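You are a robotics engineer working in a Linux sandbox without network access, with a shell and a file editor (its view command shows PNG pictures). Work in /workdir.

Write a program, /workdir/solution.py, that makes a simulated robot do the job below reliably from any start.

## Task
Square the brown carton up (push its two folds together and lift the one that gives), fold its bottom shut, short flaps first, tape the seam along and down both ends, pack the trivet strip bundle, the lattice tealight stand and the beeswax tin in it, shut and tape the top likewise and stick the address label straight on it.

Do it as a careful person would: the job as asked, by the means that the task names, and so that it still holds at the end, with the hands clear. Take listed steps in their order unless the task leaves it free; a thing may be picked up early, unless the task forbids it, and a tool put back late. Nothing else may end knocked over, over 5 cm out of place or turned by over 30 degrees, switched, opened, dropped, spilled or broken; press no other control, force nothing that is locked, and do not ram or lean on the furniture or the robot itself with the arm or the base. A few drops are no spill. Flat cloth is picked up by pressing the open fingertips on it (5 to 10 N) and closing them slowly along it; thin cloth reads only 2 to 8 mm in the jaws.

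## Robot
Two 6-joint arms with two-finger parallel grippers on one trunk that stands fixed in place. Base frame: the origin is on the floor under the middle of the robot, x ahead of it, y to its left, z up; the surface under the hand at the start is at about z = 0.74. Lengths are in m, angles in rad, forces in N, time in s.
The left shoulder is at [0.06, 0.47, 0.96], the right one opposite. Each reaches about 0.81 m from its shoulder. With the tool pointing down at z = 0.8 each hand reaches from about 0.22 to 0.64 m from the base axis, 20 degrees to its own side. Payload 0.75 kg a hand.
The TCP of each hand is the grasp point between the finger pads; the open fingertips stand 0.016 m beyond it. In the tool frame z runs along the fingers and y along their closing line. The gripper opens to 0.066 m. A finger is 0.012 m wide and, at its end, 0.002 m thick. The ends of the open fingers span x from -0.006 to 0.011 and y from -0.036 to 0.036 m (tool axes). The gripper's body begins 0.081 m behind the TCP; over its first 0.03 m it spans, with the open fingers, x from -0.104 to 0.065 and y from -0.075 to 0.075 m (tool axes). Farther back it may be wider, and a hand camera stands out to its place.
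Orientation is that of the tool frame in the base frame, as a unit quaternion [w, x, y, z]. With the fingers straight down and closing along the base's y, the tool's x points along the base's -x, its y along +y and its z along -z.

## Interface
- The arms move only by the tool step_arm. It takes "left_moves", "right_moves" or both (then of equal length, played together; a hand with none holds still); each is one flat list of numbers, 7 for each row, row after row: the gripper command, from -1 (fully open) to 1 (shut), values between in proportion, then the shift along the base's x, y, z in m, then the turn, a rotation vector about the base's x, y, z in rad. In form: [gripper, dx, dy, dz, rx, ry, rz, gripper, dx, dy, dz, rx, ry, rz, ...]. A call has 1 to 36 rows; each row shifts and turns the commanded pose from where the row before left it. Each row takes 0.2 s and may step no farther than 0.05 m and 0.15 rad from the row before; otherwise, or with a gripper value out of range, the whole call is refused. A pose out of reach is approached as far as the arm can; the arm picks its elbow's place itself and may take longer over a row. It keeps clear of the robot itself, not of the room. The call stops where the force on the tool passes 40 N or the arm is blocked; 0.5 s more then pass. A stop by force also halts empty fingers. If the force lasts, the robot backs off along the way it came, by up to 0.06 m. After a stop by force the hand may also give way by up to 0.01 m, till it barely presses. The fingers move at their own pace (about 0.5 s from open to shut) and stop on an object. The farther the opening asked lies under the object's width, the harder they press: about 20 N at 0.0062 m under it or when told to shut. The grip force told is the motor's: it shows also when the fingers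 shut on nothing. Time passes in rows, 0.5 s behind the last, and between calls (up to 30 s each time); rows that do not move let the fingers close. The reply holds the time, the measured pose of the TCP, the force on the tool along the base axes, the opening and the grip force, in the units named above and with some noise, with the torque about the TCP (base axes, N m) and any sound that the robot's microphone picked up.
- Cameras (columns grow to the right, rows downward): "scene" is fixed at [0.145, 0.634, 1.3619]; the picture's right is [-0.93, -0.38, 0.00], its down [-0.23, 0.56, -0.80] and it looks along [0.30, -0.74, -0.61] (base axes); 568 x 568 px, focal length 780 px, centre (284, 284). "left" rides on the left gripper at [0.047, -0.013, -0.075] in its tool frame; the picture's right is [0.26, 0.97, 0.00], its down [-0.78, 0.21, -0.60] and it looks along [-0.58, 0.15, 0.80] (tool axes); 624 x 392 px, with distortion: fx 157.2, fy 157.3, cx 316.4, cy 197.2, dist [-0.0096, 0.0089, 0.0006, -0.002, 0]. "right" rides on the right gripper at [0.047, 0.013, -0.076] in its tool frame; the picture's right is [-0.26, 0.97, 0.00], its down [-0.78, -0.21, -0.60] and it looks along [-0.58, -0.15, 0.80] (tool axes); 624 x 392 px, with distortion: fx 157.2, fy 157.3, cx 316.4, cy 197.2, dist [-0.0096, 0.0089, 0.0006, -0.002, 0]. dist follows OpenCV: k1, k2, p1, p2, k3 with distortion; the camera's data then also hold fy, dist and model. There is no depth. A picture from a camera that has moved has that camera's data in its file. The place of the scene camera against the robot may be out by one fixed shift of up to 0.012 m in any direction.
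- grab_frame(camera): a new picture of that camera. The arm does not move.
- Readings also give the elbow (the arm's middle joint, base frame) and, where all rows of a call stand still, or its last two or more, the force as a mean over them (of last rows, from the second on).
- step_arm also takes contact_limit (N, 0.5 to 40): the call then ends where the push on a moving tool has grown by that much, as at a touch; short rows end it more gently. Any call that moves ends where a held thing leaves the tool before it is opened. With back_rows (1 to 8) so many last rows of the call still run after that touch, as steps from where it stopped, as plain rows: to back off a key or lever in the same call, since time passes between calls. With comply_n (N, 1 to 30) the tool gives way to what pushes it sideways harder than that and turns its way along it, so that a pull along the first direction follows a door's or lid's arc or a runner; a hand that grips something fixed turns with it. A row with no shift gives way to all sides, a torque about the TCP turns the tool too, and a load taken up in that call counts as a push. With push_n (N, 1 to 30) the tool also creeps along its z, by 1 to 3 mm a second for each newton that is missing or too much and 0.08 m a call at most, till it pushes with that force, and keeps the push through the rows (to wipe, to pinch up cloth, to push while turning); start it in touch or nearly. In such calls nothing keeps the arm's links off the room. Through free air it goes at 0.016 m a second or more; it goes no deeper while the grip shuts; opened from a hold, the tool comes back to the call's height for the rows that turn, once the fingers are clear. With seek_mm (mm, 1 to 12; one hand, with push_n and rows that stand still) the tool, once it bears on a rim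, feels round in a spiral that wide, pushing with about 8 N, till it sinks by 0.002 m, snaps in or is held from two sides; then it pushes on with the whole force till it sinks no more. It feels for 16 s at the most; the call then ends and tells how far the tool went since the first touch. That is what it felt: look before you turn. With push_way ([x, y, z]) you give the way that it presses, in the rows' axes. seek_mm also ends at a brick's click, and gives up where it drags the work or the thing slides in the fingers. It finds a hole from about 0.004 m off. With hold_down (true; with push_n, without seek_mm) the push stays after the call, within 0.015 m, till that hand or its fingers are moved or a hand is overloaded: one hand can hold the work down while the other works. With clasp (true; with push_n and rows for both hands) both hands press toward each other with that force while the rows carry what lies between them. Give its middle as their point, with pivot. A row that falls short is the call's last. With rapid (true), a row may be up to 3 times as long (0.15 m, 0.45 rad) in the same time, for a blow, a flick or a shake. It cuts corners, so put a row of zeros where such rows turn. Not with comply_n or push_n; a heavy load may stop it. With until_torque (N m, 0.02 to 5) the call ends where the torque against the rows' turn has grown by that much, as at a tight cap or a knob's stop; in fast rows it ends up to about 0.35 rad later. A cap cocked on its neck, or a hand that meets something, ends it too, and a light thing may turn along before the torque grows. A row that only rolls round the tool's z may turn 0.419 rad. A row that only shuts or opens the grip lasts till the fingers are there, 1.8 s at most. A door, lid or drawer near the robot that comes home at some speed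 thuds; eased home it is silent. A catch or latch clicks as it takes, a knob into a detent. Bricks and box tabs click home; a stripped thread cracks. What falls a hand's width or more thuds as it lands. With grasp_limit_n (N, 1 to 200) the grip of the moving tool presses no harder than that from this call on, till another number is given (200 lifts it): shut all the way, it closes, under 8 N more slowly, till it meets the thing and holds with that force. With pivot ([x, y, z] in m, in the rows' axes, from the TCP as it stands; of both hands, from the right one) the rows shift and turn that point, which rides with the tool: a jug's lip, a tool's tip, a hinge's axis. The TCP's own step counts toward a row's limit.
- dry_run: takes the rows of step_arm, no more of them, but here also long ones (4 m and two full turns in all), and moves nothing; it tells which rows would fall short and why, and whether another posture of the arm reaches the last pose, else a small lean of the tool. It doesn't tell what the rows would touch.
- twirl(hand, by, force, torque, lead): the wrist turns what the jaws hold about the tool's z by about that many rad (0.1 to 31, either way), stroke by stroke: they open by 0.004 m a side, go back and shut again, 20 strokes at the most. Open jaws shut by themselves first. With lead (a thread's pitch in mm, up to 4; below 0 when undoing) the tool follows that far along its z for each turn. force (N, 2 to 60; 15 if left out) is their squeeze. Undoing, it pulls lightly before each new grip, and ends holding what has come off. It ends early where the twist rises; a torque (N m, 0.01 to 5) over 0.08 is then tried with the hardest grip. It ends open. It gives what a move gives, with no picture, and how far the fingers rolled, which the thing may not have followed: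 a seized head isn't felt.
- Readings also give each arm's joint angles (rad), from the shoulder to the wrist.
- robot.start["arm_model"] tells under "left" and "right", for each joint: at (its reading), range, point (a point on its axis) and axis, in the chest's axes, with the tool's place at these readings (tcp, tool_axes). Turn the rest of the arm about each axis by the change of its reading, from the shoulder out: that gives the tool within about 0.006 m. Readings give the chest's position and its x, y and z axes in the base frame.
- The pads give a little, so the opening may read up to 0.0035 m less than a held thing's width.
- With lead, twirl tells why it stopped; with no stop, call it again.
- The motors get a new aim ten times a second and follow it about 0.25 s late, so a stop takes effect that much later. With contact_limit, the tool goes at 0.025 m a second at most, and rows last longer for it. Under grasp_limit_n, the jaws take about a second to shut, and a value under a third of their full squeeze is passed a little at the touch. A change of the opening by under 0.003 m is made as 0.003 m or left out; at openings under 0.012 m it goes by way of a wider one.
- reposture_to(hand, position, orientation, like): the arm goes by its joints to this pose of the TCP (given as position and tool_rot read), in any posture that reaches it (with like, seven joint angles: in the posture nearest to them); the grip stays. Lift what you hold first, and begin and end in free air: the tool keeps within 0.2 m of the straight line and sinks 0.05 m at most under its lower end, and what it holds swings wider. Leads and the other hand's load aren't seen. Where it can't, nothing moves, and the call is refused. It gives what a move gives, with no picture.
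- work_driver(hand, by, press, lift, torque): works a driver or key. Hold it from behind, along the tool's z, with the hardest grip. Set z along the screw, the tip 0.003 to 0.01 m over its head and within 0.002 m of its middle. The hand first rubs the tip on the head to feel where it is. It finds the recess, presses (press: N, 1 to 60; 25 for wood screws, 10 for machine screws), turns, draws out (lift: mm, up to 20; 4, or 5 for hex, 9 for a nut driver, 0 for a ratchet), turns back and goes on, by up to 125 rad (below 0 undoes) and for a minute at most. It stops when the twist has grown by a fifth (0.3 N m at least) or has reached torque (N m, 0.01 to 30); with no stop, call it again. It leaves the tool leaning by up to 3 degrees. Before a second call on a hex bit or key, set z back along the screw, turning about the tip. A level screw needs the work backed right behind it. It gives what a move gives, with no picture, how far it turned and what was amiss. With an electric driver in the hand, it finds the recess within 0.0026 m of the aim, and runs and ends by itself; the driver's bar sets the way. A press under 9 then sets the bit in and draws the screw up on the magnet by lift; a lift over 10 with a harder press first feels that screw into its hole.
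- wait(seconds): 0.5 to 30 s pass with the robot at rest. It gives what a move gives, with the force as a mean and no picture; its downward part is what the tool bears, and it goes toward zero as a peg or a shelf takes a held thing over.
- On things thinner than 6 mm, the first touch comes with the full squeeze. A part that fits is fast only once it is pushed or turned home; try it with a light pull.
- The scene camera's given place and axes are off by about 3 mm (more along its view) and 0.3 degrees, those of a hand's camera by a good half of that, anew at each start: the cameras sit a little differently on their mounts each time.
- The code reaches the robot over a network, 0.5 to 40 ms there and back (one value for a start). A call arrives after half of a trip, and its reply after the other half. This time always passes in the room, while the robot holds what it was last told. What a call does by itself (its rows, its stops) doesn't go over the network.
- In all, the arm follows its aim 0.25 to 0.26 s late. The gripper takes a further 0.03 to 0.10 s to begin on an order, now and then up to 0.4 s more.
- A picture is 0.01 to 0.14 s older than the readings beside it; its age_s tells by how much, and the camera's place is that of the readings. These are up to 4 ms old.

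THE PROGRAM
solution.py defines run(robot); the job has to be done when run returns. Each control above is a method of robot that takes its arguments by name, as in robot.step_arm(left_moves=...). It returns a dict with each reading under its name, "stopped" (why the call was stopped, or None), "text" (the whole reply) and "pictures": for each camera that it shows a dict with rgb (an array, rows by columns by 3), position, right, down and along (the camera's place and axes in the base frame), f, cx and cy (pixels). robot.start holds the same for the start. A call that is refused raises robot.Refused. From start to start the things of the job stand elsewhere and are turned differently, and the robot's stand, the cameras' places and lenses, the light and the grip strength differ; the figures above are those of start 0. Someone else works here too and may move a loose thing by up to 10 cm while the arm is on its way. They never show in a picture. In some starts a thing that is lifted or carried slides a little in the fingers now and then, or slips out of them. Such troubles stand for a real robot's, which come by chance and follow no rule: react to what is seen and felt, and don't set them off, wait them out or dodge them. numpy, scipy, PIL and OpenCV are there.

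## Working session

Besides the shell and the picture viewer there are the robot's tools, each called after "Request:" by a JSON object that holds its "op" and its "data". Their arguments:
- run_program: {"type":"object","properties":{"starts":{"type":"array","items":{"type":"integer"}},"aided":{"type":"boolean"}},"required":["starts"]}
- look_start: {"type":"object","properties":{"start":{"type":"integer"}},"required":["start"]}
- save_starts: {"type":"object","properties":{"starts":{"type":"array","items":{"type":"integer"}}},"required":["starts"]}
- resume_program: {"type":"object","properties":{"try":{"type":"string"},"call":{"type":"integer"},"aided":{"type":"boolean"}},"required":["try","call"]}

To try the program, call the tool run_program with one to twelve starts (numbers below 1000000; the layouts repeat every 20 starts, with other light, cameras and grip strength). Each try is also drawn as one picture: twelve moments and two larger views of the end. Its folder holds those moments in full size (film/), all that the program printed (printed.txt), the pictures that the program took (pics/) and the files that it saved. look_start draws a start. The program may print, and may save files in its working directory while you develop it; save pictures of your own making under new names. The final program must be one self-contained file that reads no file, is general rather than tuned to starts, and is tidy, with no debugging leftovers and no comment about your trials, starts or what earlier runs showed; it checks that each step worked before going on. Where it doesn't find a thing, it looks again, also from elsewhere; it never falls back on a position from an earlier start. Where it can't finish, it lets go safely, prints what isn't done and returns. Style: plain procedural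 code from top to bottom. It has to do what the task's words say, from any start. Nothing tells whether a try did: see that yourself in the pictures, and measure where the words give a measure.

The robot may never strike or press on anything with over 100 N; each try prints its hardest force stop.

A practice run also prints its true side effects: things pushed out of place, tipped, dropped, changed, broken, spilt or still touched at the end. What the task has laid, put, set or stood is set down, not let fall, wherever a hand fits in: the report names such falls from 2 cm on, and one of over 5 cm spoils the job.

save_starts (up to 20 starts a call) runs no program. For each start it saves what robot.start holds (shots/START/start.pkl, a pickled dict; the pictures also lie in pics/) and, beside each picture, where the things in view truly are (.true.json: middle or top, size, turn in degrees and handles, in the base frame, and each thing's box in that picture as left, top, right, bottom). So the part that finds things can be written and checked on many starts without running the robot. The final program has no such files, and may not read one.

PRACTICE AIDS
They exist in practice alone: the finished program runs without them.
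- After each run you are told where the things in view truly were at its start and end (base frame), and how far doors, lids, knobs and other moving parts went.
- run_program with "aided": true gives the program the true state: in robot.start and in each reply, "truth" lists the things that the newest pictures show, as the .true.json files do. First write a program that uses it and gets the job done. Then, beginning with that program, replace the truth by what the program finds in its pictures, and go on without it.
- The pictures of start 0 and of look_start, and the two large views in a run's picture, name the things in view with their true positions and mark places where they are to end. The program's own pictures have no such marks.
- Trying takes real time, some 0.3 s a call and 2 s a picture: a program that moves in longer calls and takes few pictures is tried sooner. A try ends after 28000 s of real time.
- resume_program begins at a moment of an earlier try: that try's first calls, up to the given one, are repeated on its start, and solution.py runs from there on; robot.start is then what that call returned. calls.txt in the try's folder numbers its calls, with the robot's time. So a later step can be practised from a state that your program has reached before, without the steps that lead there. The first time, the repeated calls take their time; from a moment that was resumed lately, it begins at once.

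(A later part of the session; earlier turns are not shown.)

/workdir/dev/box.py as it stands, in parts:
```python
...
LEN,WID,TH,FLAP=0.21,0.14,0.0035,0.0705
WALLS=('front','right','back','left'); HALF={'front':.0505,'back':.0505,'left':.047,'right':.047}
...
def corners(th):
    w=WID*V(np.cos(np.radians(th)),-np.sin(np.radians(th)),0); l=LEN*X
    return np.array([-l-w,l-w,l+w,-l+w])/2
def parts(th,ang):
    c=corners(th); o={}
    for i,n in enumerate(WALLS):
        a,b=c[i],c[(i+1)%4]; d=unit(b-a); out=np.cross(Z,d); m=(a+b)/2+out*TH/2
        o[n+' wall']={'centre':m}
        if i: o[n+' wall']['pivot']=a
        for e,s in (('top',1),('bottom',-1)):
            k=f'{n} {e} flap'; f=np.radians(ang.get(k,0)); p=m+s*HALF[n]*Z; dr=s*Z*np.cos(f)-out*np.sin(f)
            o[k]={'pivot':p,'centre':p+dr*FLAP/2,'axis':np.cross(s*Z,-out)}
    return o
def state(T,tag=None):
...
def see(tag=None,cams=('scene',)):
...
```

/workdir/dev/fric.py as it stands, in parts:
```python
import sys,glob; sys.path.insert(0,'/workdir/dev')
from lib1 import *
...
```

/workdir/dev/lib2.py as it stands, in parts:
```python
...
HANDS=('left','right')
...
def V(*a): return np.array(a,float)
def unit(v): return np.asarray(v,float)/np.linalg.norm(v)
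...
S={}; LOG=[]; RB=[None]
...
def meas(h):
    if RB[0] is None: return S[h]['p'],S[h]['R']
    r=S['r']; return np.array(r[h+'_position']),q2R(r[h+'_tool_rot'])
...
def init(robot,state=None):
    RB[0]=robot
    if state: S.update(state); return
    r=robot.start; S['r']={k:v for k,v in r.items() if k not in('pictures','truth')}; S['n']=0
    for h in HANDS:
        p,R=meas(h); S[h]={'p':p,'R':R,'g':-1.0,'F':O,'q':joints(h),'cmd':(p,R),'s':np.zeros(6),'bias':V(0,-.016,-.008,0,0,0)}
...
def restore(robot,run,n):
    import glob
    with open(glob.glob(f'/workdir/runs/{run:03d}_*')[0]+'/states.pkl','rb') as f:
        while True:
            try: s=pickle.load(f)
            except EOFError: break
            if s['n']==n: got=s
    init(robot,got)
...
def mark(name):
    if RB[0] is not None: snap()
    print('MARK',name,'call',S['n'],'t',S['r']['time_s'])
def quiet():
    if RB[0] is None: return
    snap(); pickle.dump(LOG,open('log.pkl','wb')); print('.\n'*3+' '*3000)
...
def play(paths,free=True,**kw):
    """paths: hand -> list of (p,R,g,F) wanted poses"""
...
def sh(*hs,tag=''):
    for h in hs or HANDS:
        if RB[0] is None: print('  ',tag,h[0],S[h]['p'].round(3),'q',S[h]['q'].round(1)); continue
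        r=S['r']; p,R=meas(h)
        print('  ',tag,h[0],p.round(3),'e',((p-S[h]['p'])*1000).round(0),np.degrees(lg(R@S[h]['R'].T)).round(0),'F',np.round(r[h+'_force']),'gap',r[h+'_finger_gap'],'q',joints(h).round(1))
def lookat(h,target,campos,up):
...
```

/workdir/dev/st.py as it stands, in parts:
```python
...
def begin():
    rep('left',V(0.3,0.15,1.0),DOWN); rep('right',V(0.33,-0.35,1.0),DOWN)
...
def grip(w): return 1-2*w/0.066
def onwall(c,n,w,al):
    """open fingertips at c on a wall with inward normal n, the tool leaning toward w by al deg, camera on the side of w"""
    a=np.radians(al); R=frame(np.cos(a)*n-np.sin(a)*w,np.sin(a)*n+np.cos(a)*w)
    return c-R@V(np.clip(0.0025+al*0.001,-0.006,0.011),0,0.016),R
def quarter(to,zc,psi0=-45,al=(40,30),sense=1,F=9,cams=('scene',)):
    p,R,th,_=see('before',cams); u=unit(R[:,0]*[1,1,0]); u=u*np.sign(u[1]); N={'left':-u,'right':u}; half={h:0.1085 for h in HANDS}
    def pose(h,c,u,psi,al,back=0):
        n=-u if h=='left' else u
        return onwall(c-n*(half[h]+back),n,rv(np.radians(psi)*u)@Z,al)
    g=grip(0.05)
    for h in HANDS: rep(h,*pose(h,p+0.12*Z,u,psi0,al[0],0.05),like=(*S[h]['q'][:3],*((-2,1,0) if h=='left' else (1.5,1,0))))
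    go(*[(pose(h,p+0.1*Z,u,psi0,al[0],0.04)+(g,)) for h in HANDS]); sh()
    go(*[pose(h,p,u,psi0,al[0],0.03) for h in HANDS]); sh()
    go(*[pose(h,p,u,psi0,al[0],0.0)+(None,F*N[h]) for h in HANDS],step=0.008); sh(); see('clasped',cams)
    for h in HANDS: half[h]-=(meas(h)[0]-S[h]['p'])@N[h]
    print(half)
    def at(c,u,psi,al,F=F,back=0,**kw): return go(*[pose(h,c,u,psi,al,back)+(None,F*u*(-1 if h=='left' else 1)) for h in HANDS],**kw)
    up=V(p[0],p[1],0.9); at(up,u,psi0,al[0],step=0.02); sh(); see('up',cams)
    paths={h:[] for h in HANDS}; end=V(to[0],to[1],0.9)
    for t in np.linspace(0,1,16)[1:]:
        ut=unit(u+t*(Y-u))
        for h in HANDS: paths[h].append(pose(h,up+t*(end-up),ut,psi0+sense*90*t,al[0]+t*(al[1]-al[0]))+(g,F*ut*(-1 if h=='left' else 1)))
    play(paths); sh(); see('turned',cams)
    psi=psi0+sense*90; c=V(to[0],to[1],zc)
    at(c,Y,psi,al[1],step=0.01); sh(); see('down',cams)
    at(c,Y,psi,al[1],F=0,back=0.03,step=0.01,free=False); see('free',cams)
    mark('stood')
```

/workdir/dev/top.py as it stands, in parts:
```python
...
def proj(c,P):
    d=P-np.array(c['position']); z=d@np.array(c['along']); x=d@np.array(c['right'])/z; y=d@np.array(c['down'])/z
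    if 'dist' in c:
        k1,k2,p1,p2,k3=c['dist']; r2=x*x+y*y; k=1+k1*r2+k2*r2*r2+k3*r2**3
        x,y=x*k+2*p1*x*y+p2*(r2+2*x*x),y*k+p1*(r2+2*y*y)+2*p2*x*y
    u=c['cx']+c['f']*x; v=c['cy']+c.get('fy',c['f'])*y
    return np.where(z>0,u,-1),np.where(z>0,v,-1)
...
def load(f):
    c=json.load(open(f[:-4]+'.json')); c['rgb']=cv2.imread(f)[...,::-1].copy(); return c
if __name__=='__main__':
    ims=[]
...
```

```bash
cd /workdir && cat > dev/ov.py <<'EOF'
import sys,glob; sys.path.insert(0,'/workdir/dev')
from box import *
from top import proj,load
def edges(p,R,th,ang):
    c=corners(th); E=[]
    for i,n in enumerate(WALLS):
        a,b=c[i],c[(i+1)%4]; d=unit(b-a); out=np.cross(Z,d); a=a+out*TH; b=b+out*TH; h=HALF[n]
        E+=[(a+h*Z,b+h*Z),(a-h*Z,b-h*Z),(a+h*Z,a-h*Z),(b+h*Z,b-h*Z)]
        for e,s in (('top',1),('bottom',-1)):
            f=np.radians(ang.get(f'{n} {e} flap',0)); dr=FLAP*(s*Z*np.cos(f)-out*np.sin(f)); A,B=a+s*h*Z,b+s*h*Z
            E+=[(A,A+dr),(B,B+dr),(A+dr,B+dr)]
    return [(R@a+p,R@b+p) for a,b in E]
def draw(im,c,E,col=(0,255,0)):
    for a,b in E:
        P=a+np.linspace(0,1,30)[:,None]*(b-a); u,v=proj(c,P)
        for x,y in zip(u,v):
            if 0<x<im.shape[1] and 0<y<im.shape[0]: cv2.circle(im,(int(x*16),int(y*16)),12,col,-1,16,4)
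def states(run):
    o={}
    with open(glob.glob(f'/workdir/runs/{run:03d}_*')[0]+'/states.pkl','rb') as f:
        while True:
            try: s=pickle.load(f)
            except EOFError: return o
            o[s['n']]=s
if __name__=='__main__':
    run=int(sys.argv[1]); st=states(run); ims=[]
    for a in sys.argv[2:]:
        f,n=a.split(':'); c=load(glob.glob(f'/workdir/runs/{run:03d}_*')[0]+f'/pics/{f}.png'); S.update(st[int(n)])
        im=c['rgb'].copy(); draw(im,c,edges(*state(S['T'])))
        for h in HANDS:
            p,R=meas(h); g=S['r'][h+'_finger_gap']/2
            draw(im,c,[(p+R@V(-.006,s*g,.016),p+R@V(.006,s*g,.016)) for s in (1,-1)],(255,0,0))
        ims.append(im)
    cv2.imwrite('/tmp/m.png',np.vstack([np.hstack(ims[i:i+2]) for i in range(0,len(ims),2)])[...,::-1])
EOF
python3 dev/ov.py 26 063_left:55 064_right:55 069_left:61 070_right:61
```

```text
(no output)
```

View /tmp/m.png

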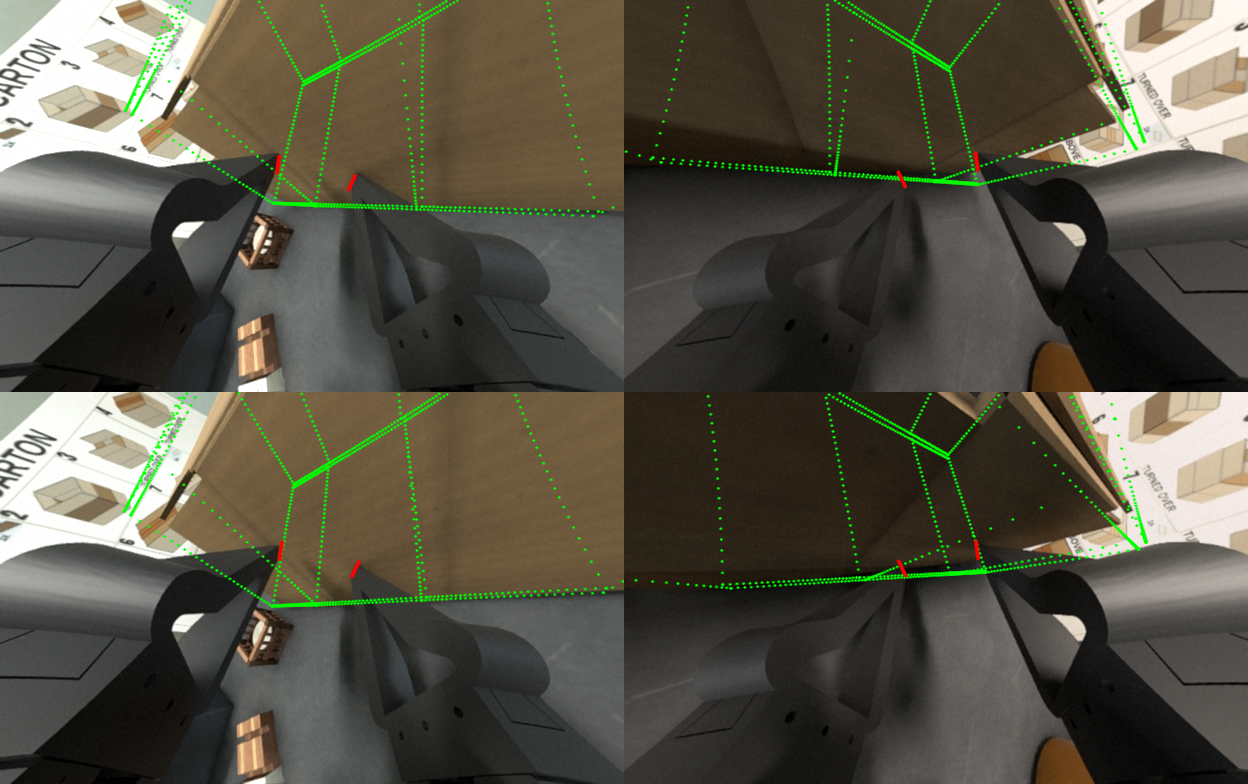

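```bash
cd /workdir
cat > solution.py <<'EOF'
import sys; sys.path.insert(0,'/workdir/dev')
from st import *
def run(robot):
    restore(robot,22,44)
    p,R,th,_=see('before'); u=unit(R[:,0]*[1,1,0]); u=u*np.sign(u[1])
    def pose(h,c,psi,al,back=0):
        n=-u if h=='left' else u
        return onwall(c-n*(0.1085+back),n,-rv(np.radians(psi)*u)@Z,-al)
    for h in HANDS: rep(h,*pose(h,p+0.12*Z,45,30,0.05),like=(*S[h]['q'][:3],*((-2,1,1.5) if h=='left' else (1.5,1,-2))))
    go(*[(pose(h,p+0.1*Z,45,30,0.04)+(-1,)) for h in HANDS])
    go(*[pose(h,p,45,30,0.03) for h in HANDS]); mark('beside')
    for b in (0.006,0.0,-0.004,-0.008,-0.012,-0.016):
        go(*[pose(h,p,45,30,b) for h in HANDS],step=0.004,free=False); sh(); q=see(b); print('      X',q[1][:,0])
        if b in(0,-0.008): pic('left'); pic('right')
    quiet()
EOF
dev/dry | head -5
```

```text
before n=44 t=38 [ 0.37  -0.114  0.813] yaw -96 Z [ 0.99 -0.11  0.  ] th 79  
MARK beside call 48 t 37.6
    l [0.386 0.016 0.814] q [-0.6  1.   1.3 -1.4  1.3  1.4]
    r [ 0.358 -0.245  0.814] q [ 0.1  0.7  2.1  1.3  1.3 -1.9]
0.006 n=49 t=38 [ 0.37  -0.114  0.813] yaw -96 Z [ 0.99 -0.11  0.  ] th 79  
```

Request:
{"op": "resume_program", "data": {"try": "022_start2", "call": 44, "aided": true}}

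```text
start 2: the program ran to its end; ended at 50 s after 21 calls; force stops 0; side effects: order carton right is still touched; order carton left is still touched; picture: runs/027_start2/film.png
truly, at the start (base frame, m): brown carton middle [0.371, -0.112, 0.742], turned -94.0 degrees; trivet strip bundle middle [0.488, 0.189, 0.749], turned 120.0 degrees; brown carton inside top [0.326, -0.11, 0.813], turned -94.0 degrees; lattice tealight stand middle [0.52, 0.034, 0.76], turned -112.0 degrees; beeswax tin middle [0.327, 0.083, 0.75], turned 36.0 degrees; address label middle [0.62, 0.187, 0.815], turned -103.0 degrees; brown carton left bottom flap middle [0.291, -0.072, 0.748], turned to 0.0 degrees (shut 90.0, open 0.0); brown carton front bottom flap middle [0.285, -0.107, 0.742], turned to 0.0 degrees (shut 90.0, open 0.0); brown carton left wall middle [0.373, -0.077, 0.748], turned to 2.0 degrees (shut 90.0, open 0.0); brown carton back bottom flap middle [0.276, -0.247, 0.751], turned to 0.0 degrees (shut 90.0, open 0.0); brown carton back wall middle [0.362, -0.252, 0.751], turned to 178.0 degrees (shut 90.0, open 0.0); brown carton left top flap middle [0.455, -0.082, 0.748], turned to 0.0 degrees (shut 90.0, open 0.0); brown carton front top flap middle [0.457, -0.118, 0.742], turned to 0.0 degrees (shut 90.0, open 0.0); label feeder middle [0.645, 0.181, 0.777], turned -103.0 degrees; brown carton back top flap middle [0.448, -0.257, 0.751], turned to 0.0 degrees (shut 90.0, open 0.0); leaflet middle [0.694, -0.167, 0.873], turned -91.0 degrees
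truly, at the end (base frame, m): brown carton middle [0.352, -0.1, 0.778], turned -108.0 degrees; trivet strip bundle middle [0.488, 0.189, 0.749], turned 120.0 degrees; lattice tealight stand middle [0.522, 0.038, 0.76], turned -114.0 degrees; beeswax tin middle [0.327, 0.083, 0.75], turned 36.0 degrees; address label middle [0.62, 0.187, 0.815], turned -103.0 degrees; brown carton left wall middle [0.38, -0.013, 0.813], turned to 61.5 degrees (shut 90.0, open 0.0); brown carton right top flap middle [0.397, -0.229, 0.885], turned to 0.0 degrees (shut 90.0, open 0.0); brown carton left top flap middle [0.458, -0.039, 0.813], turned to 1.3 degrees (shut 90.0, open 0.0); brown carton right wall middle [0.318, -0.204, 0.886], turned to 61.5 degrees (shut 90.0, open 0.0); brown carton left bottom flap middle [0.301, 0.012, 0.813], turned to 0.0 degrees (shut 90.0, open 0.0); brown carton front top flap middle [0.434, -0.126, 0.778], turned to 0.1 degrees (shut 90.0, open 0.0); brown carton back top flap middle [0.428, -0.143, 0.92], turned to 0.0 degrees (shut 90.0, open 0.0); brown carton front bottom flap middle [0.27, -0.073, 0.778], turned to 0.0 degrees (shut 90.0, open 0.0); brown carton back wall middle [0.346, -0.117, 0.92], turned to 118.5 degrees (shut 90.0, open 0.0); brown carton right bottom flap middle [0.24, -0.179, 0.885], turned to 0.0 degrees (shut 90.0, open 0.0); brown carton back bottom flap middle [0.264, -0.091, 0.92], turned to 0.0 degrees (shut 90.0, open 0.0)
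truly, parts that move: brown carton left bottom flap turns from 90 (shut) to 0 (open) degrees: 0 at the start, 0 to 0 on the way, 0 at the end; brown carton front bottom flap turns from 90 (shut) to 0 (open) degrees: 0 at the start, 0 to 0 on the way, 0 at the end; brown carton left wall turns from 90 (shut) to 0 (open) degrees: 2 at the start, 2 to 82.5 on the way, 61.5 at the end; brown carton back bottom flap turns from 90 (shut) to 0 (open) degrees: 0 at the start, 0 to 0 on the way, 0 at the end; brown carton back wall turns from 90 (shut) to 0 (open) degrees: 178 at the start, 97.5 to 178 on the way, 118.5 at the end; brown carton left top flap turns from 90 (shut) to 0 (open) degrees: 0 at the start, 0 to 1.3 on the way, 1.3 at the end; brown carton front top flap turns from 90 (shut) to 0 (open) degrees: 0 at the start, 0 to 0.1 on the way, 0.1 at the end; brown carton back top flap turns from 90 (shut) to 0 (open) degrees: 0 at the start, 0 to 0 on the way, 0 at the end
```

```bash
cd /workdir && dev/p; python3 dev/ov.py 27 063_left:55 064_right:55 069_left:61 070_right:61
```

```text
/workdir/runs/027_start2
before n=45 t=38 [ 0.37  -0.114  0.812] yaw -96 Z [ 0.99 -0.11 -0.  ] th 79  
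MARK beside call 49 t 43.5
    l [0.387 0.016 0.815] e [1. 0. 0.] [ 0. -0.  0.] F [-7.  6.  3.] gap 0.066 q [-0.6  1.   1.3 -1.4  1.2  1.4]
    r [ 0.357 -0.245  0.813] e [-0.  0. -1.] [-0.  0. -0.] F [-5. -1.  4.] gap 0.066 q [ 0.1  0.7  2.1  1.3  1.3 -1.9]
0.006 n=51 t=45 [ 0.37  -0.114  0.812] yaw -96 Z [ 0.99 -0.11 -0.  ] th 79  
      X [-0.1092 -0.994  -0.0009]
    l [0.388 0.011 0.814] e [ 3.  1. -0.] [ 0. -0.  1.] F [-7.  8.  4.] gap 0.066 q [-0.6  1.   1.3 -1.4  1.2  1.4]
    r [ 0.36  -0.241  0.813] e [ 2. -2. -1.] [-0. -0. -0.] F [-6. -2.  4.] gap 0.066 q [ 0.1  0.7  2.1  1.3  1.3 -1.9]
0.0 n=53 t=46 [ 0.364 -0.112  0.812] yaw -100 Z [ 0.99 -0.17 -0.  ] th 79  
      X [-0.1671 -0.9859 -0.0022]
    l [0.391 0.008 0.814] e [ 6.  2. -0.] [-0. -0.  1.] F [-7.  8.  4.] gap 0.066 q [-0.6  1.   1.3 -1.4  1.2  1.4]
    r [ 0.36  -0.238  0.813] e [ 1. -2. -2.] [-0. -0. -0.] F [-6. -4.  4.] gap 0.066 q [ 0.2  0.7  2.1  1.3  1.3 -1.9]
-0.004 n=57 t=47 [ 0.352 -0.105  0.813] yaw -107 Z [ 0.96 -0.29 -0.  ] th 82  
      X [-0.2879 -0.9576  0.0017]
    l [0.393 0.007 0.815] e [8. 5. 0.] [-0. -0.  1.] F [-7.  9.  3.] gap 0.066 q [-0.6  1.   1.3 -1.4  1.2  1.3]
    r [ 0.36  -0.235  0.813] e [ 1. -3. -2.] [-0.  0. -0.] F [-6. -5.  4.] gap 0.066 q [ 0.2  0.7  2.1  1.3  1.3 -1.8]
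-0.008 n=59 t=48 [ 0.356 -0.107  0.819] yaw -104 Z [ 0.97 -0.24 -0.  ] th 82  
      X [-0.2408 -0.969   0.0552]
    l [0.392 0.003 0.814] e [ 7.  5. -0.] [-0. -0.  1.] F [-8.  8.  4.] gap 0.066 q [-0.6  1.   1.3 -1.4  1.2  1.3]
    r [ 0.361 -0.23   0.813] e [ 2. -2. -2.] [-0.  0. -0.] F [-6. -3.  4.] gap 0.066 q [ 0.2  0.7  2.   1.3  1.3 -1.8]
-0.012 n=63 t=49 [ 0.354 -0.108  0.839] yaw -105 Z [ 0.96 -0.26 -0.  ] th 70  
      X [-0.256  -0.9336  0.2506]
    l [ 0.389 -0.003  0.814] e [ 5.  3. -1.] [-0. -0.  1.] F [-8.  8.  4.] gap 0.066 q [-0.6  1.   1.3 -1.4  1.2  1.3]
    r [ 0.36  -0.225  0.812] e [ 0. -2. -3.] [-0.  0. -0.] F [-6. -3.  4.] gap 0.066 q [ 0.2  0.7  2.   1.3  1.3 -1.8]
-0.016 n=65 t=50 [ 0.349 -0.108  0.849] yaw -108 Z [ 0.95 -0.3   0.  ] th 62  
      X [-0.2857 -0.8933  0.3469]
```

View /tmp/m.png

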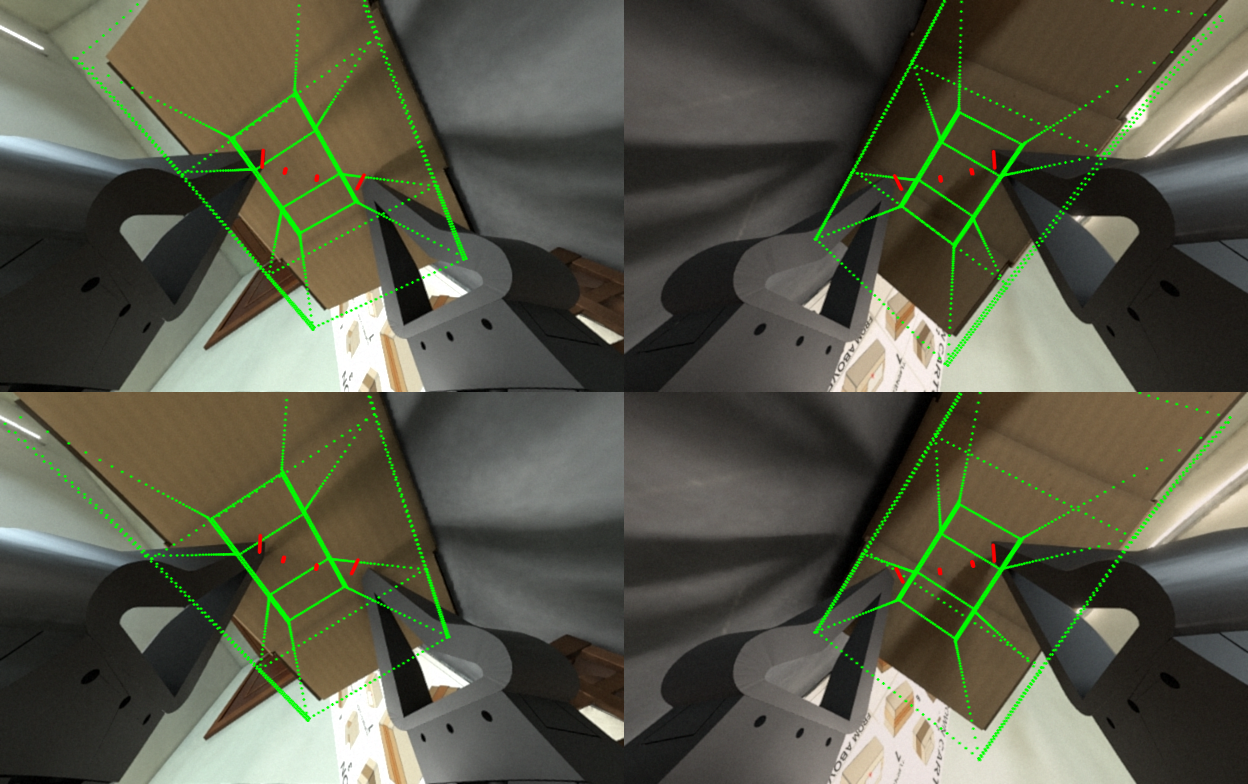

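```bash
cd /workdir
cat > solution.py <<'EOF'
import sys; sys.path.insert(0,'/workdir/dev')
from st import *
def run(robot):
    init(robot); begin()
    p,R,th,_=see('flat')
    for name,g,Rt in (('shut',1,DOWN),('open',-1,DOWN),('open tilt about y',-1,Ry(-30)@DOWN),('shut tilt about x',1,Rx(35)@DOWN)):
        c=V(p[0],p[1]-0.03,0.753)
        go(right=(tip(c+0.04*Z,Rt),Rt,g)); go(right=(tip(c+0.005*Z,Rt),),step=0.02); go(right=(tip(c,Rt),None,None,-6*Z),step=0.004); sh('right'); see(name)
        for d in (0.02*X,-0.02*X,0.02*Y,-0.02*Y):
            a=meas('right')[0]; go(right=(S['right']['p']+d,None,None,-6*Z),step=0.008); b=meas('right')[0]; q=see()[0]; print('     hand',((b-a)*1000).round(0),'carton',((q-p)*1000).round(0)); p=q
        go(right=(S['right']['p']+0.04*Z,))
    quiet()
EOF
```

```text
(no output)
```

Request:
{"op": "run_program", "data": {"starts": [2], "aided": true}}

```text
start 2: the program ran to its end; ended at 38 s after 55 calls; force stops 0; side effects: none; picture: runs/028_start2/film.png
truly, at the start (base frame, m): brown carton middle [0.371, -0.112, 0.742], turned -94.0 degrees; trivet strip bundle middle [0.488, 0.189, 0.749], turned 120.0 degrees; brown carton inside top [0.326, -0.11, 0.813], turned -94.0 degrees; lattice tealight stand middle [0.52, 0.034, 0.76], turned -112.0 degrees; beeswax tin middle [0.327, 0.083, 0.75], turned 36.0 degrees; address label middle [0.62, 0.187, 0.815], turned -103.0 degrees; brown carton left bottom flap middle [0.291, -0.072, 0.748], turned to 0.0 degrees (shut 90.0, open 0.0); brown carton front bottom flap middle [0.285, -0.107, 0.742], turned to 0.0 degrees (shut 90.0, open 0.0); brown carton left wall middle [0.373, -0.077, 0.748], turned to 2.0 degrees (shut 90.0, open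 0.0); brown carton back bottom flap middle [0.276, -0.247, 0.751], turned to 0.0 degrees (shut 90.0, open 0.0); brown carton back wall middle [0.362, -0.252, 0.751], turned to 178.0 degrees (shut 90.0, open 0.0); brown carton left top flap middle [0.455, -0.082, 0.748], turned to 0.0 degrees (shut 90.0, open 0.0); brown carton front top flap middle [0.457, -0.118, 0.742], turned to 0.0 degrees (shut 90.0, open 0.0); label feeder middle [0.645, 0.181, 0.777], turned -103.0 degrees; brown carton back top flap middle [0.448, -0.257, 0.751], turned to 0.0 degrees (shut 90.0, open 0.0); leaflet middle [0.694, -0.167, 0.873], turned -91.0 degrees
truly, at the end (base frame, m): brown carton middle [0.387, -0.099, 0.742], turned -100.0 degrees; trivet strip bundle middle [0.488, 0.189, 0.749], turned 120.0 degrees; brown carton inside top [0.343, -0.091, 0.813], turned -100.0 degrees; lattice tealight stand middle [0.52, 0.034, 0.76], turned -112.0 degrees; beeswax tin middle [0.327, 0.083, 0.75], turned 36.0 degrees; address label middle [0.62, 0.187, 0.815], turned -103.0 degrees; brown carton back wall middle [0.363, -0.237, 0.751], turned to 178.0 degrees (shut 90.0, open 0.0); brown carton back top flap middle [0.448, -0.252, 0.751], turned to 0.0 degrees (shut 90.0, open 0.0); brown carton back bottom flap middle [0.278, -0.222, 0.751], turned to 0.0 degrees (shut 90.0, open 0.0); brown carton front top flap middle [0.472, -0.114, 0.742], turned to 0.0 degrees (shut 90.0, open 0.0); brown carton left wall middle [0.393, -0.064, 0.748], turned to 2.0 degrees (shut 90.0, open 0.0); brown carton front bottom flap middle [0.302, -0.084, 0.742], turned to 0.0 degrees (shut 90.0, open 0.0); brown carton left top flap middle [0.474, -0.079, 0.748], turned to 0.0 degrees (shut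 90.0, open 0.0); brown carton left bottom flap middle [0.312, -0.05, 0.748], turned to 0.0 degrees (shut 90.0, open 0.0); leaflet middle [0.694, -0.167, 0.873], turned -91.0 degrees; red tape gun middle [0.45, -0.525, 0.769], turned 24.0 degrees
truly, parts that move: brown carton left bottom flap turns from 90 (shut) to 0 (open) degrees: 0 at the start, 0 to 0 on the way, 0 at the end; brown carton front bottom flap turns from 90 (shut) to 0 (open) degrees: 0 at the start, 0 to 0 on the way, 0 at the end; brown carton left wall turns from 90 (shut) to 0 (open) degrees: 2 at the start, 2 to 2 on the way, 2 at the end; brown carton back bottom flap turns from 90 (shut) to 0 (open) degrees: 0 at the start, 0 to 0 on the way, 0 at the end; brown carton back wall turns from 90 (shut) to 0 (open) degrees: 178 at the start, 178 to 178 on the way, 178 at the end; brown carton left top flap turns from 90 (shut) to 0 (open) degrees: 0 at the start, 0 to 0 on the way, 0 at the end; brown carton front top flap turns from 90 (shut) to 0 (open) degrees: 0 at the start, 0 to 0 on the way, 0 at the end; brown carton back top flap turns from 90 (shut) to 0 (open) degrees: 0 at the start, 0 to 0 on the way, 0 at the end
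```

```bash
cd /workdir && dev/p
```

```text
/workdir/runs/028_start2
flat n=3 t=2 [ 0.367 -0.182  0.746] yaw -93 Z [ 1.   -0.06  0.  ] th 2  
    r [ 0.362 -0.212  0.767] e [-4.  0. -2.] [-0.  0. -0.] F [-3. -1. 14.] gap 0.0 q [0.7 0.5 1.9 0.  0.7 0.7]
shut n=7 t=6 [ 0.367 -0.182  0.746] yaw -93 Z [ 1.   -0.06  0.  ] th 2  
     hand [15.  3. -0.] carton [14.  3. -0.]
     hand [-8. -5.  0.] carton [-6. -5. -0.]
     hand [ 2. 12. -0.] carton [ 2. 12.  0.]
     hand [-6. -8.  0.] carton [-3. -7.  0.]
    r [ 0.372 -0.21   0.768] e [-1. -1. -1.] [-0.  0. -0.] F [ 0. -1. 15.] gap 0.066 q [0.7 0.5 1.9 0.  0.8 0.7]
open n=20 t=14 [ 0.374 -0.18   0.747] yaw -97 Z [ 0.99 -0.12 -0.  ] th 2  
     hand [15.  3. -0.] carton [14.  2.  0.]
     hand [-10.  -3.   0.] carton [-9. -3.  1.]
     hand [-0. 14.  0.] carton [-0. 13. -1.]
     hand [-5. -9.  0.] carton [-5. -9.  0.]
    r [ 0.367 -0.203  0.772] e [1. 1. 5.] [ 1. -1.  0.] F [-4. -4. 18.] gap 0.066 q [ 0.9  0.5  2.2 -1.2  0.4  2. ]
open tilt about y n=33 t=23 [ 0.375 -0.175  0.747] yaw -97 Z [ 0.99 -0.12  0.  ] th 2  
     hand [15.  4. -0.] carton [15.  4.  0.]
     hand [-10.  -5.   1.] carton [-8. -5. -0.]
     hand [ 2. 10. -0.] carton [ 2.  9. -1.]
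     hand [-5. -3. -0.] carton [-3. -2.  1.]
    r [ 0.38  -0.209  0.762] e [ 0. -1. -4.] [-0.  0. -0.] F [-3. -2.  8.] gap 0.0 q [ 0.4  0.5  2.1  1.2  0.6 -0.6]
shut tilt about x n=46 t=33 [ 0.377 -0.173  0.746] yaw -98 Z [ 0.99 -0.13  0.  ] th 2  
     hand [11.  3. -1.] carton [ 6. -1. -1.]
     hand [-11.  -4.   1.] carton [-8. -4.  0.]
     hand [ 1. 17. -0.] carton [ 1. 16. -0.]
     hand [ -8. -12.   0.] carton [ -5. -10.  -0.]
```

```bash
cd /workdir
cat > solution.py <<'EOF'
import sys; sys.path.insert(0,'/workdir/dev')
from st import *
def run(robot):
    restore(robot,22,44)
    p,R,th,_=see('before'); u=unit(R[:,0]*[1,1,0]); u=u*np.sign(u[1])
    def pose(h,c,psi,al,back=0):
        n=-u if h=='left' else u
        return onwall(c-n*(0.1085+back),n,-rv(np.radians(psi)*u)@Z,-al)
    for h in HANDS: rep(h,*pose(h,p+0.12*Z,15,25,0.05),like=(*S[h]['q'][:3],*((-2,1,1.5) if h=='left' else (1.5,1,-2))))
    go(*[(pose(h,p+0.1*Z,15,25,0.04)+(1,)) for h in HANDS])
    go(*[pose(h,p,15,25,0.03) for h in HANDS]); mark('beside')
    for b in (0.002,-0.004,-0.008,-0.012,-0.016):
        go(*[pose(h,p,15,25,b) for h in HANDS],step=0.004,free=False); sh(); q=see(b); print('      X',q[1][:,0])
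    pic('left'); pic('right')
    for z in (0.02,0.05,0.05,0.05):
        go(*[pose(h,p+z*Z,15,25,b) for h in HANDS],step=0.01,free=False,still=5); sh(); q=see(z); print('      X',q[1][:,0])
    quiet()
EOF
dev/dry | grep LIM
```

```text
(no output)
```

Request:
{"op": "resume_program", "data": {"try": "022_start2", "call": 44, "aided": true}}

```text
start 2: the program ran to its end; ended at 58 s after 25 calls; force stops 0; side effects: order carton right is still touched; order carton left is still touched; picture: runs/029_start2/film.png
truly, at the start (base frame, m): brown carton middle [0.371, -0.112, 0.742], turned -94.0 degrees; trivet strip bundle middle [0.488, 0.189, 0.749], turned 120.0 degrees; brown carton inside top [0.326, -0.11, 0.813], turned -94.0 degrees; lattice tealight stand middle [0.52, 0.034, 0.76], turned -112.0 degrees; beeswax tin middle [0.327, 0.083, 0.75], turned 36.0 degrees; address label middle [0.62, 0.187, 0.815], turned -103.0 degrees; brown carton left bottom flap middle [0.291, -0.072, 0.748], turned to 0.0 degrees (shut 90.0, open 0.0); brown carton front bottom flap middle [0.285, -0.107, 0.742], turned to 0.0 degrees (shut 90.0, open 0.0); brown carton left wall middle [0.373, -0.077, 0.748], turned to 2.0 degrees (shut 90.0, open 0.0); brown carton back bottom flap middle [0.276, -0.247, 0.751], turned to 0.0 degrees (shut 90.0, open 0.0); brown carton back wall middle [0.362, -0.252, 0.751], turned to 178.0 degrees (shut 90.0, open 0.0); brown carton left top flap middle [0.455, -0.082, 0.748], turned to 0.0 degrees (shut 90.0, open 0.0); brown carton front top flap middle [0.457, -0.118, 0.742], turned to 0.0 degrees (shut 90.0, open 0.0); label feeder middle [0.645, 0.181, 0.777], turned -103.0 degrees; brown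 carton back top flap middle [0.448, -0.257, 0.751], turned to 0.0 degrees (shut 90.0, open 0.0); leaflet middle [0.694, -0.167, 0.873], turned -91.0 degrees
truly, at the end (base frame, m): brown carton middle [0.375, -0.085, 0.766], turned -95.0 degrees; brown carton inside top [0.332, -0.065, 0.836], turned -95.0 degrees; lattice tealight stand middle [0.522, 0.038, 0.76], turned -114.0 degrees; beeswax tin middle [0.327, 0.083, 0.75], turned 36.0 degrees; address label middle [0.62, 0.187, 0.815], turned -103.0 degrees; brown carton right wall middle [0.364, -0.21, 0.858], turned to 58.3 degrees (shut 90.0, open 0.0); brown carton left wall middle [0.382, -0.003, 0.811], turned to 58.3 degrees (shut 90.0, open 0.0); brown carton right top flap middle [0.446, -0.218, 0.858], turned to 0.0 degrees (shut 90.0, open 0.0); brown carton right bottom flap middle [0.282, -0.203, 0.858], turned to 0.0 degrees (shut 90.0, open 0.0); brown carton left top flap middle [0.464, -0.011, 0.81], turned to 1.3 degrees (shut 90.0, open 0.0); brown carton left bottom flap middle [0.3, 0.004, 0.811], turned to 0.0 degrees (shut 90.0, open 0.0); brown carton back wall middle [0.371, -0.128, 0.903], turned to 121.7 degrees (shut 90.0, open 0.0); brown carton back top flap middle [0.457, -0.136, 0.903], turned to 0.0 degrees (shut 90.0, open 0.0); brown carton back bottom flap middle [0.285, -0.12, 0.903], turned to 0.0 degrees (shut 90.0, open 0.0); brown carton front top flap middle [0.461, -0.093, 0.766], turned to 0.1 degrees (shut 90.0, open 0.0); brown carton front bottom flap middle [0.289, -0.078, 0.766], turned to 0.0 degrees (shut 90.0, open 0.0)
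truly, parts that move: brown carton left bottom flap turns from 90 (shut) to 0 (open) degrees: 0 at the start, 0 to 0 on the way, 0 at the end; brown carton front bottom flap turns from 90 (shut) to 0 (open) degrees: 0 at the start, 0 to 0 on the way, 0 at the end; brown carton left wall turns from 90 (shut) to 0 (open) degrees: 2 at the start, 2 to 79.1 on the way, 58.3 at the end; brown carton back bottom flap turns from 90 (shut) to 0 (open) degrees: 0 at the start, 0 to 0 on the way, 0 at the end; brown carton back wall turns from 90 (shut) to 0 (open) degrees: 178 at the start, 100.9 to 178 on the way, 121.7 at the end; brown carton left top flap turns from 90 (shut) to 0 (open) degrees: 0 at the start, 0 to 1.3 on the way, 1.3 at the end; brown carton front top flap turns from 90 (shut) to 0 (open) degrees: 0 at the start, 0 to 0.1 on the way, 0.1 at the end; brown carton back top flap turns from 90 (shut) to 0 (open) degrees: 0 at the start, 0 to 0 on the way, 0 at the end
```

```bash
cd /workdir && dev/p
```

```text
/workdir/runs/029_start2
before n=45 t=38 [ 0.37  -0.114  0.812] yaw -96 Z [ 0.99 -0.11 -0.  ] th 79  
MARK beside call 49 t 43.9
    l [0.384 0.012 0.814] e [ 0. -0.  0.] [-0. -0.  0.] F [-6.  6.  3.] gap 0.0 q [-0.7  0.8  1.6 -1.6  1.   2. ]
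    r [ 0.357 -0.241  0.812] e [ 1. -0. -2.] [ 0. -0. -0.] F [-5. -2.  4.] gap 0.0 q [ 0.2  0.6  2.3  1.6  1.1 -2.5]
0.002 n=51 t=46 [ 0.37  -0.114  0.812] yaw -96 Z [ 0.99 -0.11 -0.  ] th 79  
      X [-0.1092 -0.994  -0.0009]
    l [0.385 0.005 0.814] e [ 1. -1.  0.] [ 0. -0.  0.] F [-5.  7.  4.] gap 0.0 q [-0.7  0.8  1.6 -1.6  1.   2. ]
    r [ 0.359 -0.236  0.812] e [ 2. -0. -2.] [-0. -0. -0.] F [-5. -2.  4.] gap 0.0 q [ 0.2  0.6  2.3  1.6  1.1 -2.5]
-0.004 n=53 t=47 [ 0.37  -0.115  0.812] yaw -96 Z [ 0.99 -0.11 -0.  ] th 78  
      X [-0.1092 -0.994  -0.0001]
    l [0.387 0.004 0.814] e [4. 2. 0.] [ 0. -0.  1.] F [-6.  8.  4.] gap 0.0 q [-0.7  0.8  1.6 -1.6  1.   2. ]
    r [ 0.361 -0.236  0.811] e [ 3. -5. -2.] [-0. -0. -1.] F [-4. -4.  3.] gap 0.0 q [ 0.2  0.6  2.3  1.6  1.1 -2.5]
-0.008 n=55 t=48 [ 0.37  -0.116  0.813] yaw -96 Z [ 0.99 -0.11 -0.  ] th 77  
      X [-0.1087 -0.994   0.0134]
    l [0.387 0.    0.814] e [4. 2. 0.] [ 0. -0.  1.] F [-6.  8.  4.] gap 0.0 q [-0.7  0.8  1.5 -1.6  1.   2. ]
    r [ 0.36  -0.23   0.811] e [ 2. -3. -2.] [-0. -0. -0.] F [-5. -5.  3.] gap 0.0 q [ 0.2  0.6  2.3  1.6  1.1 -2.5]
-0.012 n=57 t=49 [ 0.371 -0.118  0.825] yaw -96 Z [ 1.  -0.1  0. ] th 66  
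      X [-0.0959 -0.9864  0.1332]
    l [ 0.386 -0.004  0.814] e [3. 2. 0.] [ 0. -0.  1.] F [-5.  7.  4.] gap 0.0 q [-0.7  0.8  1.5 -1.6  1.   2. ]
    r [ 0.36  -0.226  0.812] e [ 2. -2. -2.] [-0. -0. -0.] F [-4. -4.  4.] gap 0.0 q [ 0.2  0.6  2.2  1.6  1.1 -2.5]
-0.016 n=59 t=50 [ 0.373 -0.121  0.829] yaw -95 Z [ 1.   -0.08  0.  ] th 59  
      X [-0.0778 -0.9793  0.1869]
    l [ 0.383 -0.004  0.828] e [ 0.  2. -6.] [0. 1. 1.] F [ 7. -4. -5.] gap 0.0 q [-0.7  0.8  1.6 -1.6  1.   2. ]
    r [ 0.358 -0.225  0.83 ] e [-0. -2. -4.] [-0.  0. -0.] F [ 3. -1. -6.] gap 0.0 q [ 0.2  0.5  2.3  1.6  1.1 -2.4]
0.02 n=63 t=52 [ 0.374 -0.116  0.832] yaw -95 Z [ 1.   -0.08  0.  ] th 58  
      X [-0.0768 -0.9739  0.2137]
    l [ 0.382 -0.004  0.858] e [-0.  1. -6.] [1. 1. 0.] F [ 6. -4. -5.] gap 0.0 q [-0.7  0.7  1.6 -1.5  1.   1.9]
    r [ 0.358 -0.225  0.861] e [-0. -2. -3.] [-0.  0. -0.] F [ 5.  0. -6.] gap 0.0 q [ 0.2  0.4  2.3  1.5  1.1 -2.3]
0.05 n=65 t=54 [ 0.373 -0.107  0.834] yaw -95 Z [ 1.   -0.09  0.  ] th 58  
      X [-0.0884 -0.9687  0.2319]
    l [ 0.382 -0.004  0.858] e [-1.  1. -6.] [0. 1. 0.] F [ 6. -3. -5.] gap 0.0 q [-0.7  0.7  1.6 -1.5  1.   1.9]
    r [ 0.358 -0.225  0.861] e [-1. -2. -3.] [-0.  0. -0.] F [ 4. -0. -6.] gap 0.0 q [ 0.2  0.4  2.3  1.5  1.1 -2.3]
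0.05 n=67 t=56 [ 0.373 -0.107  0.834] yaw -95 Z [ 1.   -0.09 -0.  ] th 58  
      X [-0.0865 -0.9691  0.2309]
    l [ 0.382 -0.004  0.858] e [-1.  1. -5.] [0. 1. 0.] F [ 5. -4. -5.] gap 0.0 q [-0.7  0.7  1.6 -1.5  1.   1.9]
    r [ 0.358 -0.225  0.861] e [-1. -2. -3.] [-0.  0. -0.] F [ 4. -1. -5.] gap 0.0 q [ 0.2  0.4  2.3  1.5  1.1 -2.3]
0.05 n=69 t=58 [ 0.373 -0.107  0.834] yaw -95 Z [ 1.   -0.09 -0.  ] th 58  
      X [-0.0865 -0.9691  0.2309]
```

```bash
cd /workdir
python3 - <<'EOF'
s=open('dev/st.py').read()
s=s[:s.index('def quarter(')]
s+='''def side(h,c,u,psi,al,back=0,off=0):
    """camera-down reference; off shifts along the finger line"""
    n=-u if h=='left' else u; Q=rv(np.radians(psi)*u)
    return onwall(c-n*(0.1085+back)+off*Q@np.cross(Z,u),n,-Q@Z,-al)
def stand(to=(0.33,-0.15),zc=0.86,F=7):
    p,R,th,_=see('before'); u=unit(R[:,0]*[1,1,0]); u=u*np.sign(u[1]); sg={'left':-1,'right':1}; g=grip(0.05); off=0.022
    p=p+u*0.0735/np.tan(np.radians(th)); p[2]=0.8135; back={h:0 for h in HANDS}
    def at(c,u,psi,al,F=0,b=0,**kw): return go(*[side(h,c,u,psi,al,b+back[h],off)+(g,F*sg[h]*u) for h in HANDS],**kw)
    for h in HANDS: rep(h,*side(h,p+0.12*Z,u,90,0,0.05,off),like=(*S[h]['q'][:3],*((-2,1,1.5) if h=='left' else (1.5,1,-2))))
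    at(p+0.1*Z,u,90,0,b=0.045); at(p,u,90,0,b=0.04); mark('beside')
    for b in (0.02,0.01,0.0,-0.005,-0.01): at(p,u,90,0,b=b,step=0.005,free=False); sh(); q=see(b); print('      X',q[1][:,0])
    for h in HANDS: back[h]=b-(meas(h)[0]-S[h]['p'])@u*sg[h]
    print(back); at(p,u,90,0,F); sh(); see('clasped')
    up=V(p[0],p[1],0.9); at(up,u,90,0,F,step=0.02); sh(); see('up')
    paths={h:[] for h in HANDS}; end=V(to[0],to[1],0.9)
    for t in np.linspace(0,1,16)[1:]:
        ut=unit(u+t*(Y-u))
        for h in HANDS: paths[h].append(side(h,up+t*(end-up),ut,90+90*t,-20*t,back[h],off)+(g,F*ut*sg[h]))
    play(paths); sh(); see('turned')
    c=V(to[0],to[1],zc)
    at(c,Y,180,-20,F,step=0.01); sh(); see('down')
    at(c,Y,180,-20,b=0.03,step=0.01,free=False); see('free')
    mark('stood')
'''
open('dev/st.py','w').write(s)
EOF
cat > solution.py <<'EOF'
import sys; sys.path.insert(0,'/workdir/dev')
from st import *
def run(robot):
    restore(robot,22,44)
    stand()
    quiet()
EOF
dev/dry | grep -v "^ *X\|yaw"
```

```text
MARK beside call 48 t 37.6
    l [0.39  0.043 0.836] q [-0.6  0.9  1.7 -2.   1.4  1.1]
    r [ 0.358 -0.244  0.836] q [ 0.1  0.8  2.3  1.8  1.6 -1.5]
    l [0.389 0.033 0.836] q [-0.6  0.9  1.7 -2.   1.3  1.1]
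    r [ 0.359 -0.234  0.836] q [ 0.1  0.8  2.3  1.8  1.5 -1.5]
    l [0.388 0.023 0.836] q [-0.6  0.9  1.7 -2.   1.3  1.1]
    r [ 0.36  -0.224  0.836] q [ 0.2  0.8  2.3  1.8  1.5 -1.5]
    l [0.387 0.018 0.836] q [-0.6  0.9  1.7 -2.   1.3  1.1]
    r [ 0.361 -0.219  0.836] q [ 0.2  0.8  2.3  1.9  1.5 -1.5]
    l [0.386 0.013 0.836] q [-0.6  0.9  1.7 -2.   1.3  1.1]
    r [ 0.362 -0.214  0.836] q [ 0.2  0.8  2.3  1.9  1.5 -1.5]
{'left': np.float64(-0.01), 'right': np.float64(-0.01)}
    l [0.386 0.013 0.836] q [-0.6  0.9  1.7 -2.   1.3  1.1]
    r [ 0.362 -0.214  0.836] q [ 0.2  0.8  2.3  1.9  1.5 -1.5]
    l [0.386 0.013 0.922] q [-0.6  0.7  1.7 -2.   1.2  0.9]
    r [ 0.362 -0.214  0.922] q [ 0.2  0.4  2.3  1.9  1.5 -1.2]
    l [ 0.352 -0.033  0.895] q [-0.8  0.6  1.8 -1.9  0.8 -0.8]
    r [ 0.352 -0.267  0.895] q [0.1 0.3 2.3 1.4 1.2 0.5]
    l [ 0.352 -0.033  0.855] q [-0.8  0.7  1.8 -2.   0.8 -0.7]
    r [ 0.352 -0.267  0.855] q [0.1 0.5 2.3 1.5 1.2 0.4]
MARK stood call 58 t 37.6
```

Request:
{"op": "resume_program", "data": {"try": "022_start2", "call": 44, "aided": true}}

```text
start 2: the program ran to its end; ended at 58 s after 25 calls; force stops 0; side effects: none; picture: runs/030_start2/film.png
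truly, at the start (base frame, m): brown carton middle [0.371, -0.112, 0.742], turned -94.0 degrees; trivet strip bundle middle [0.488, 0.189, 0.749], turned 120.0 degrees; brown carton inside top [0.326, -0.11, 0.813], turned -94.0 degrees; lattice tealight stand middle [0.52, 0.034, 0.76], turned -112.0 degrees; beeswax tin middle [0.327, 0.083, 0.75], turned 36.0 degrees; address label middle [0.62, 0.187, 0.815], turned -103.0 degrees; brown carton left bottom flap middle [0.291, -0.072, 0.748], turned to 0.0 degrees (shut 90.0, open 0.0); brown carton front bottom flap middle [0.285, -0.107, 0.742], turned to 0.0 degrees (shut 90.0, open 0.0); brown carton left wall middle [0.373, -0.077, 0.748], turned to 2.0 degrees (shut 90.0, open 0.0); brown carton back bottom flap middle [0.276, -0.247, 0.751], turned to 0.0 degrees (shut 90.0, open 0.0); brown carton back wall middle [0.362, -0.252, 0.751], turned to 178.0 degrees (shut 90.0, open 0.0); brown carton left top flap middle [0.455, -0.082, 0.748], turned to 0.0 degrees (shut 90.0, open 0.0); brown carton front top flap middle [0.457, -0.118, 0.742], turned to 0.0 degrees (shut 90.0, open 0.0); label feeder middle [0.645, 0.181, 0.777], turned -103.0 degrees; brown carton back top flap middle [0.448, -0.257, 0.751], turned to 0.0 degrees (shut 90.0, open 0.0); leaflet middle [0.694, -0.167, 0.873], turned -91.0 degrees
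truly, at the end (base frame, m): brown carton middle [0.29, -0.15, 0.861], turned -64.0 degrees; trivet strip bundle middle [0.488, 0.189, 0.749], turned 120.0 degrees; brown carton inside top [0.354, -0.118, 0.906], turned -64.0 degrees; lattice tealight stand middle [0.522, 0.038, 0.76], turned -114.0 degrees; beeswax tin middle [0.327, 0.083, 0.75], turned 36.0 degrees; address label middle [0.62, 0.187, 0.815], turned -103.0 degrees; brown carton right wall middle [0.408, -0.247, 0.861], turned to 62.2 degrees (shut 90.0, open 0.0); brown carton left wall middle [0.315, -0.055, 0.861], turned to 62.2 degrees (shut 90.0, open 0.0); brown carton right top flap middle [0.408, -0.247, 0.779], turned to 0.0 degrees (shut 90.0, open 0.0); brown carton left top flap middle [0.315, -0.056, 0.779], turned to 1.3 degrees (shut 90.0, open 0.0); brown carton right bottom flap middle [0.408, -0.247, 0.944], turned to 0.0 degrees (shut 90.0, open 0.0); brown carton left bottom flap middle [0.315, -0.055, 0.944], turned to 0.0 degrees (shut 90.0, open 0.0); brown carton back wall middle [0.433, -0.152, 0.861], turned to 117.8 degrees (shut 90.0, open 0.0); brown carton back top flap middle [0.433, -0.152, 0.775], turned to 0.0 degrees (shut 90.0, open 0.0); brown carton front top flap middle [0.29, -0.15, 0.775], turned to 0.1 degrees (shut 90.0, open 0.0); brown carton back bottom flap middle [0.433, -0.152, 0.948], turned to 0.0 degrees (shut 90.0, open 0.0)
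truly, parts that move: brown carton left bottom flap turns from 90 (shut) to 0 (open) degrees: 0 at the start, 0 to 0 on the way, 0 at the end; brown carton front bottom flap turns from 90 (shut) to 0 (open) degrees: 0 at the start, 0 to 0 on the way, 0 at the end; brown carton left wall turns from 90 (shut) to 0 (open) degrees: 2 at the start, 2 to 89.3 on the way, 62.2 at the end; brown carton back bottom flap turns from 90 (shut) to 0 (open) degrees: 0 at the start, 0 to 0 on the way, 0 at the end; brown carton back wall turns from 90 (shut) to 0 (open) degrees: 178 at the start, 90.7 to 178 on the way, 117.8 at the end; brown carton left top flap turns from 90 (shut) to 0 (open) degrees: 0 at the start, 0 to 1.3 on the way, 1.3 at the end; brown carton front top flap turns from 90 (shut) to 0 (open) degrees: 0 at the start, 0 to 0.1 on the way, 0.1 at the end; brown carton back top flap turns from 90 (shut) to 0 (open) degrees: 0 at the start, 0 to 0 on the way, 0 at the end
```

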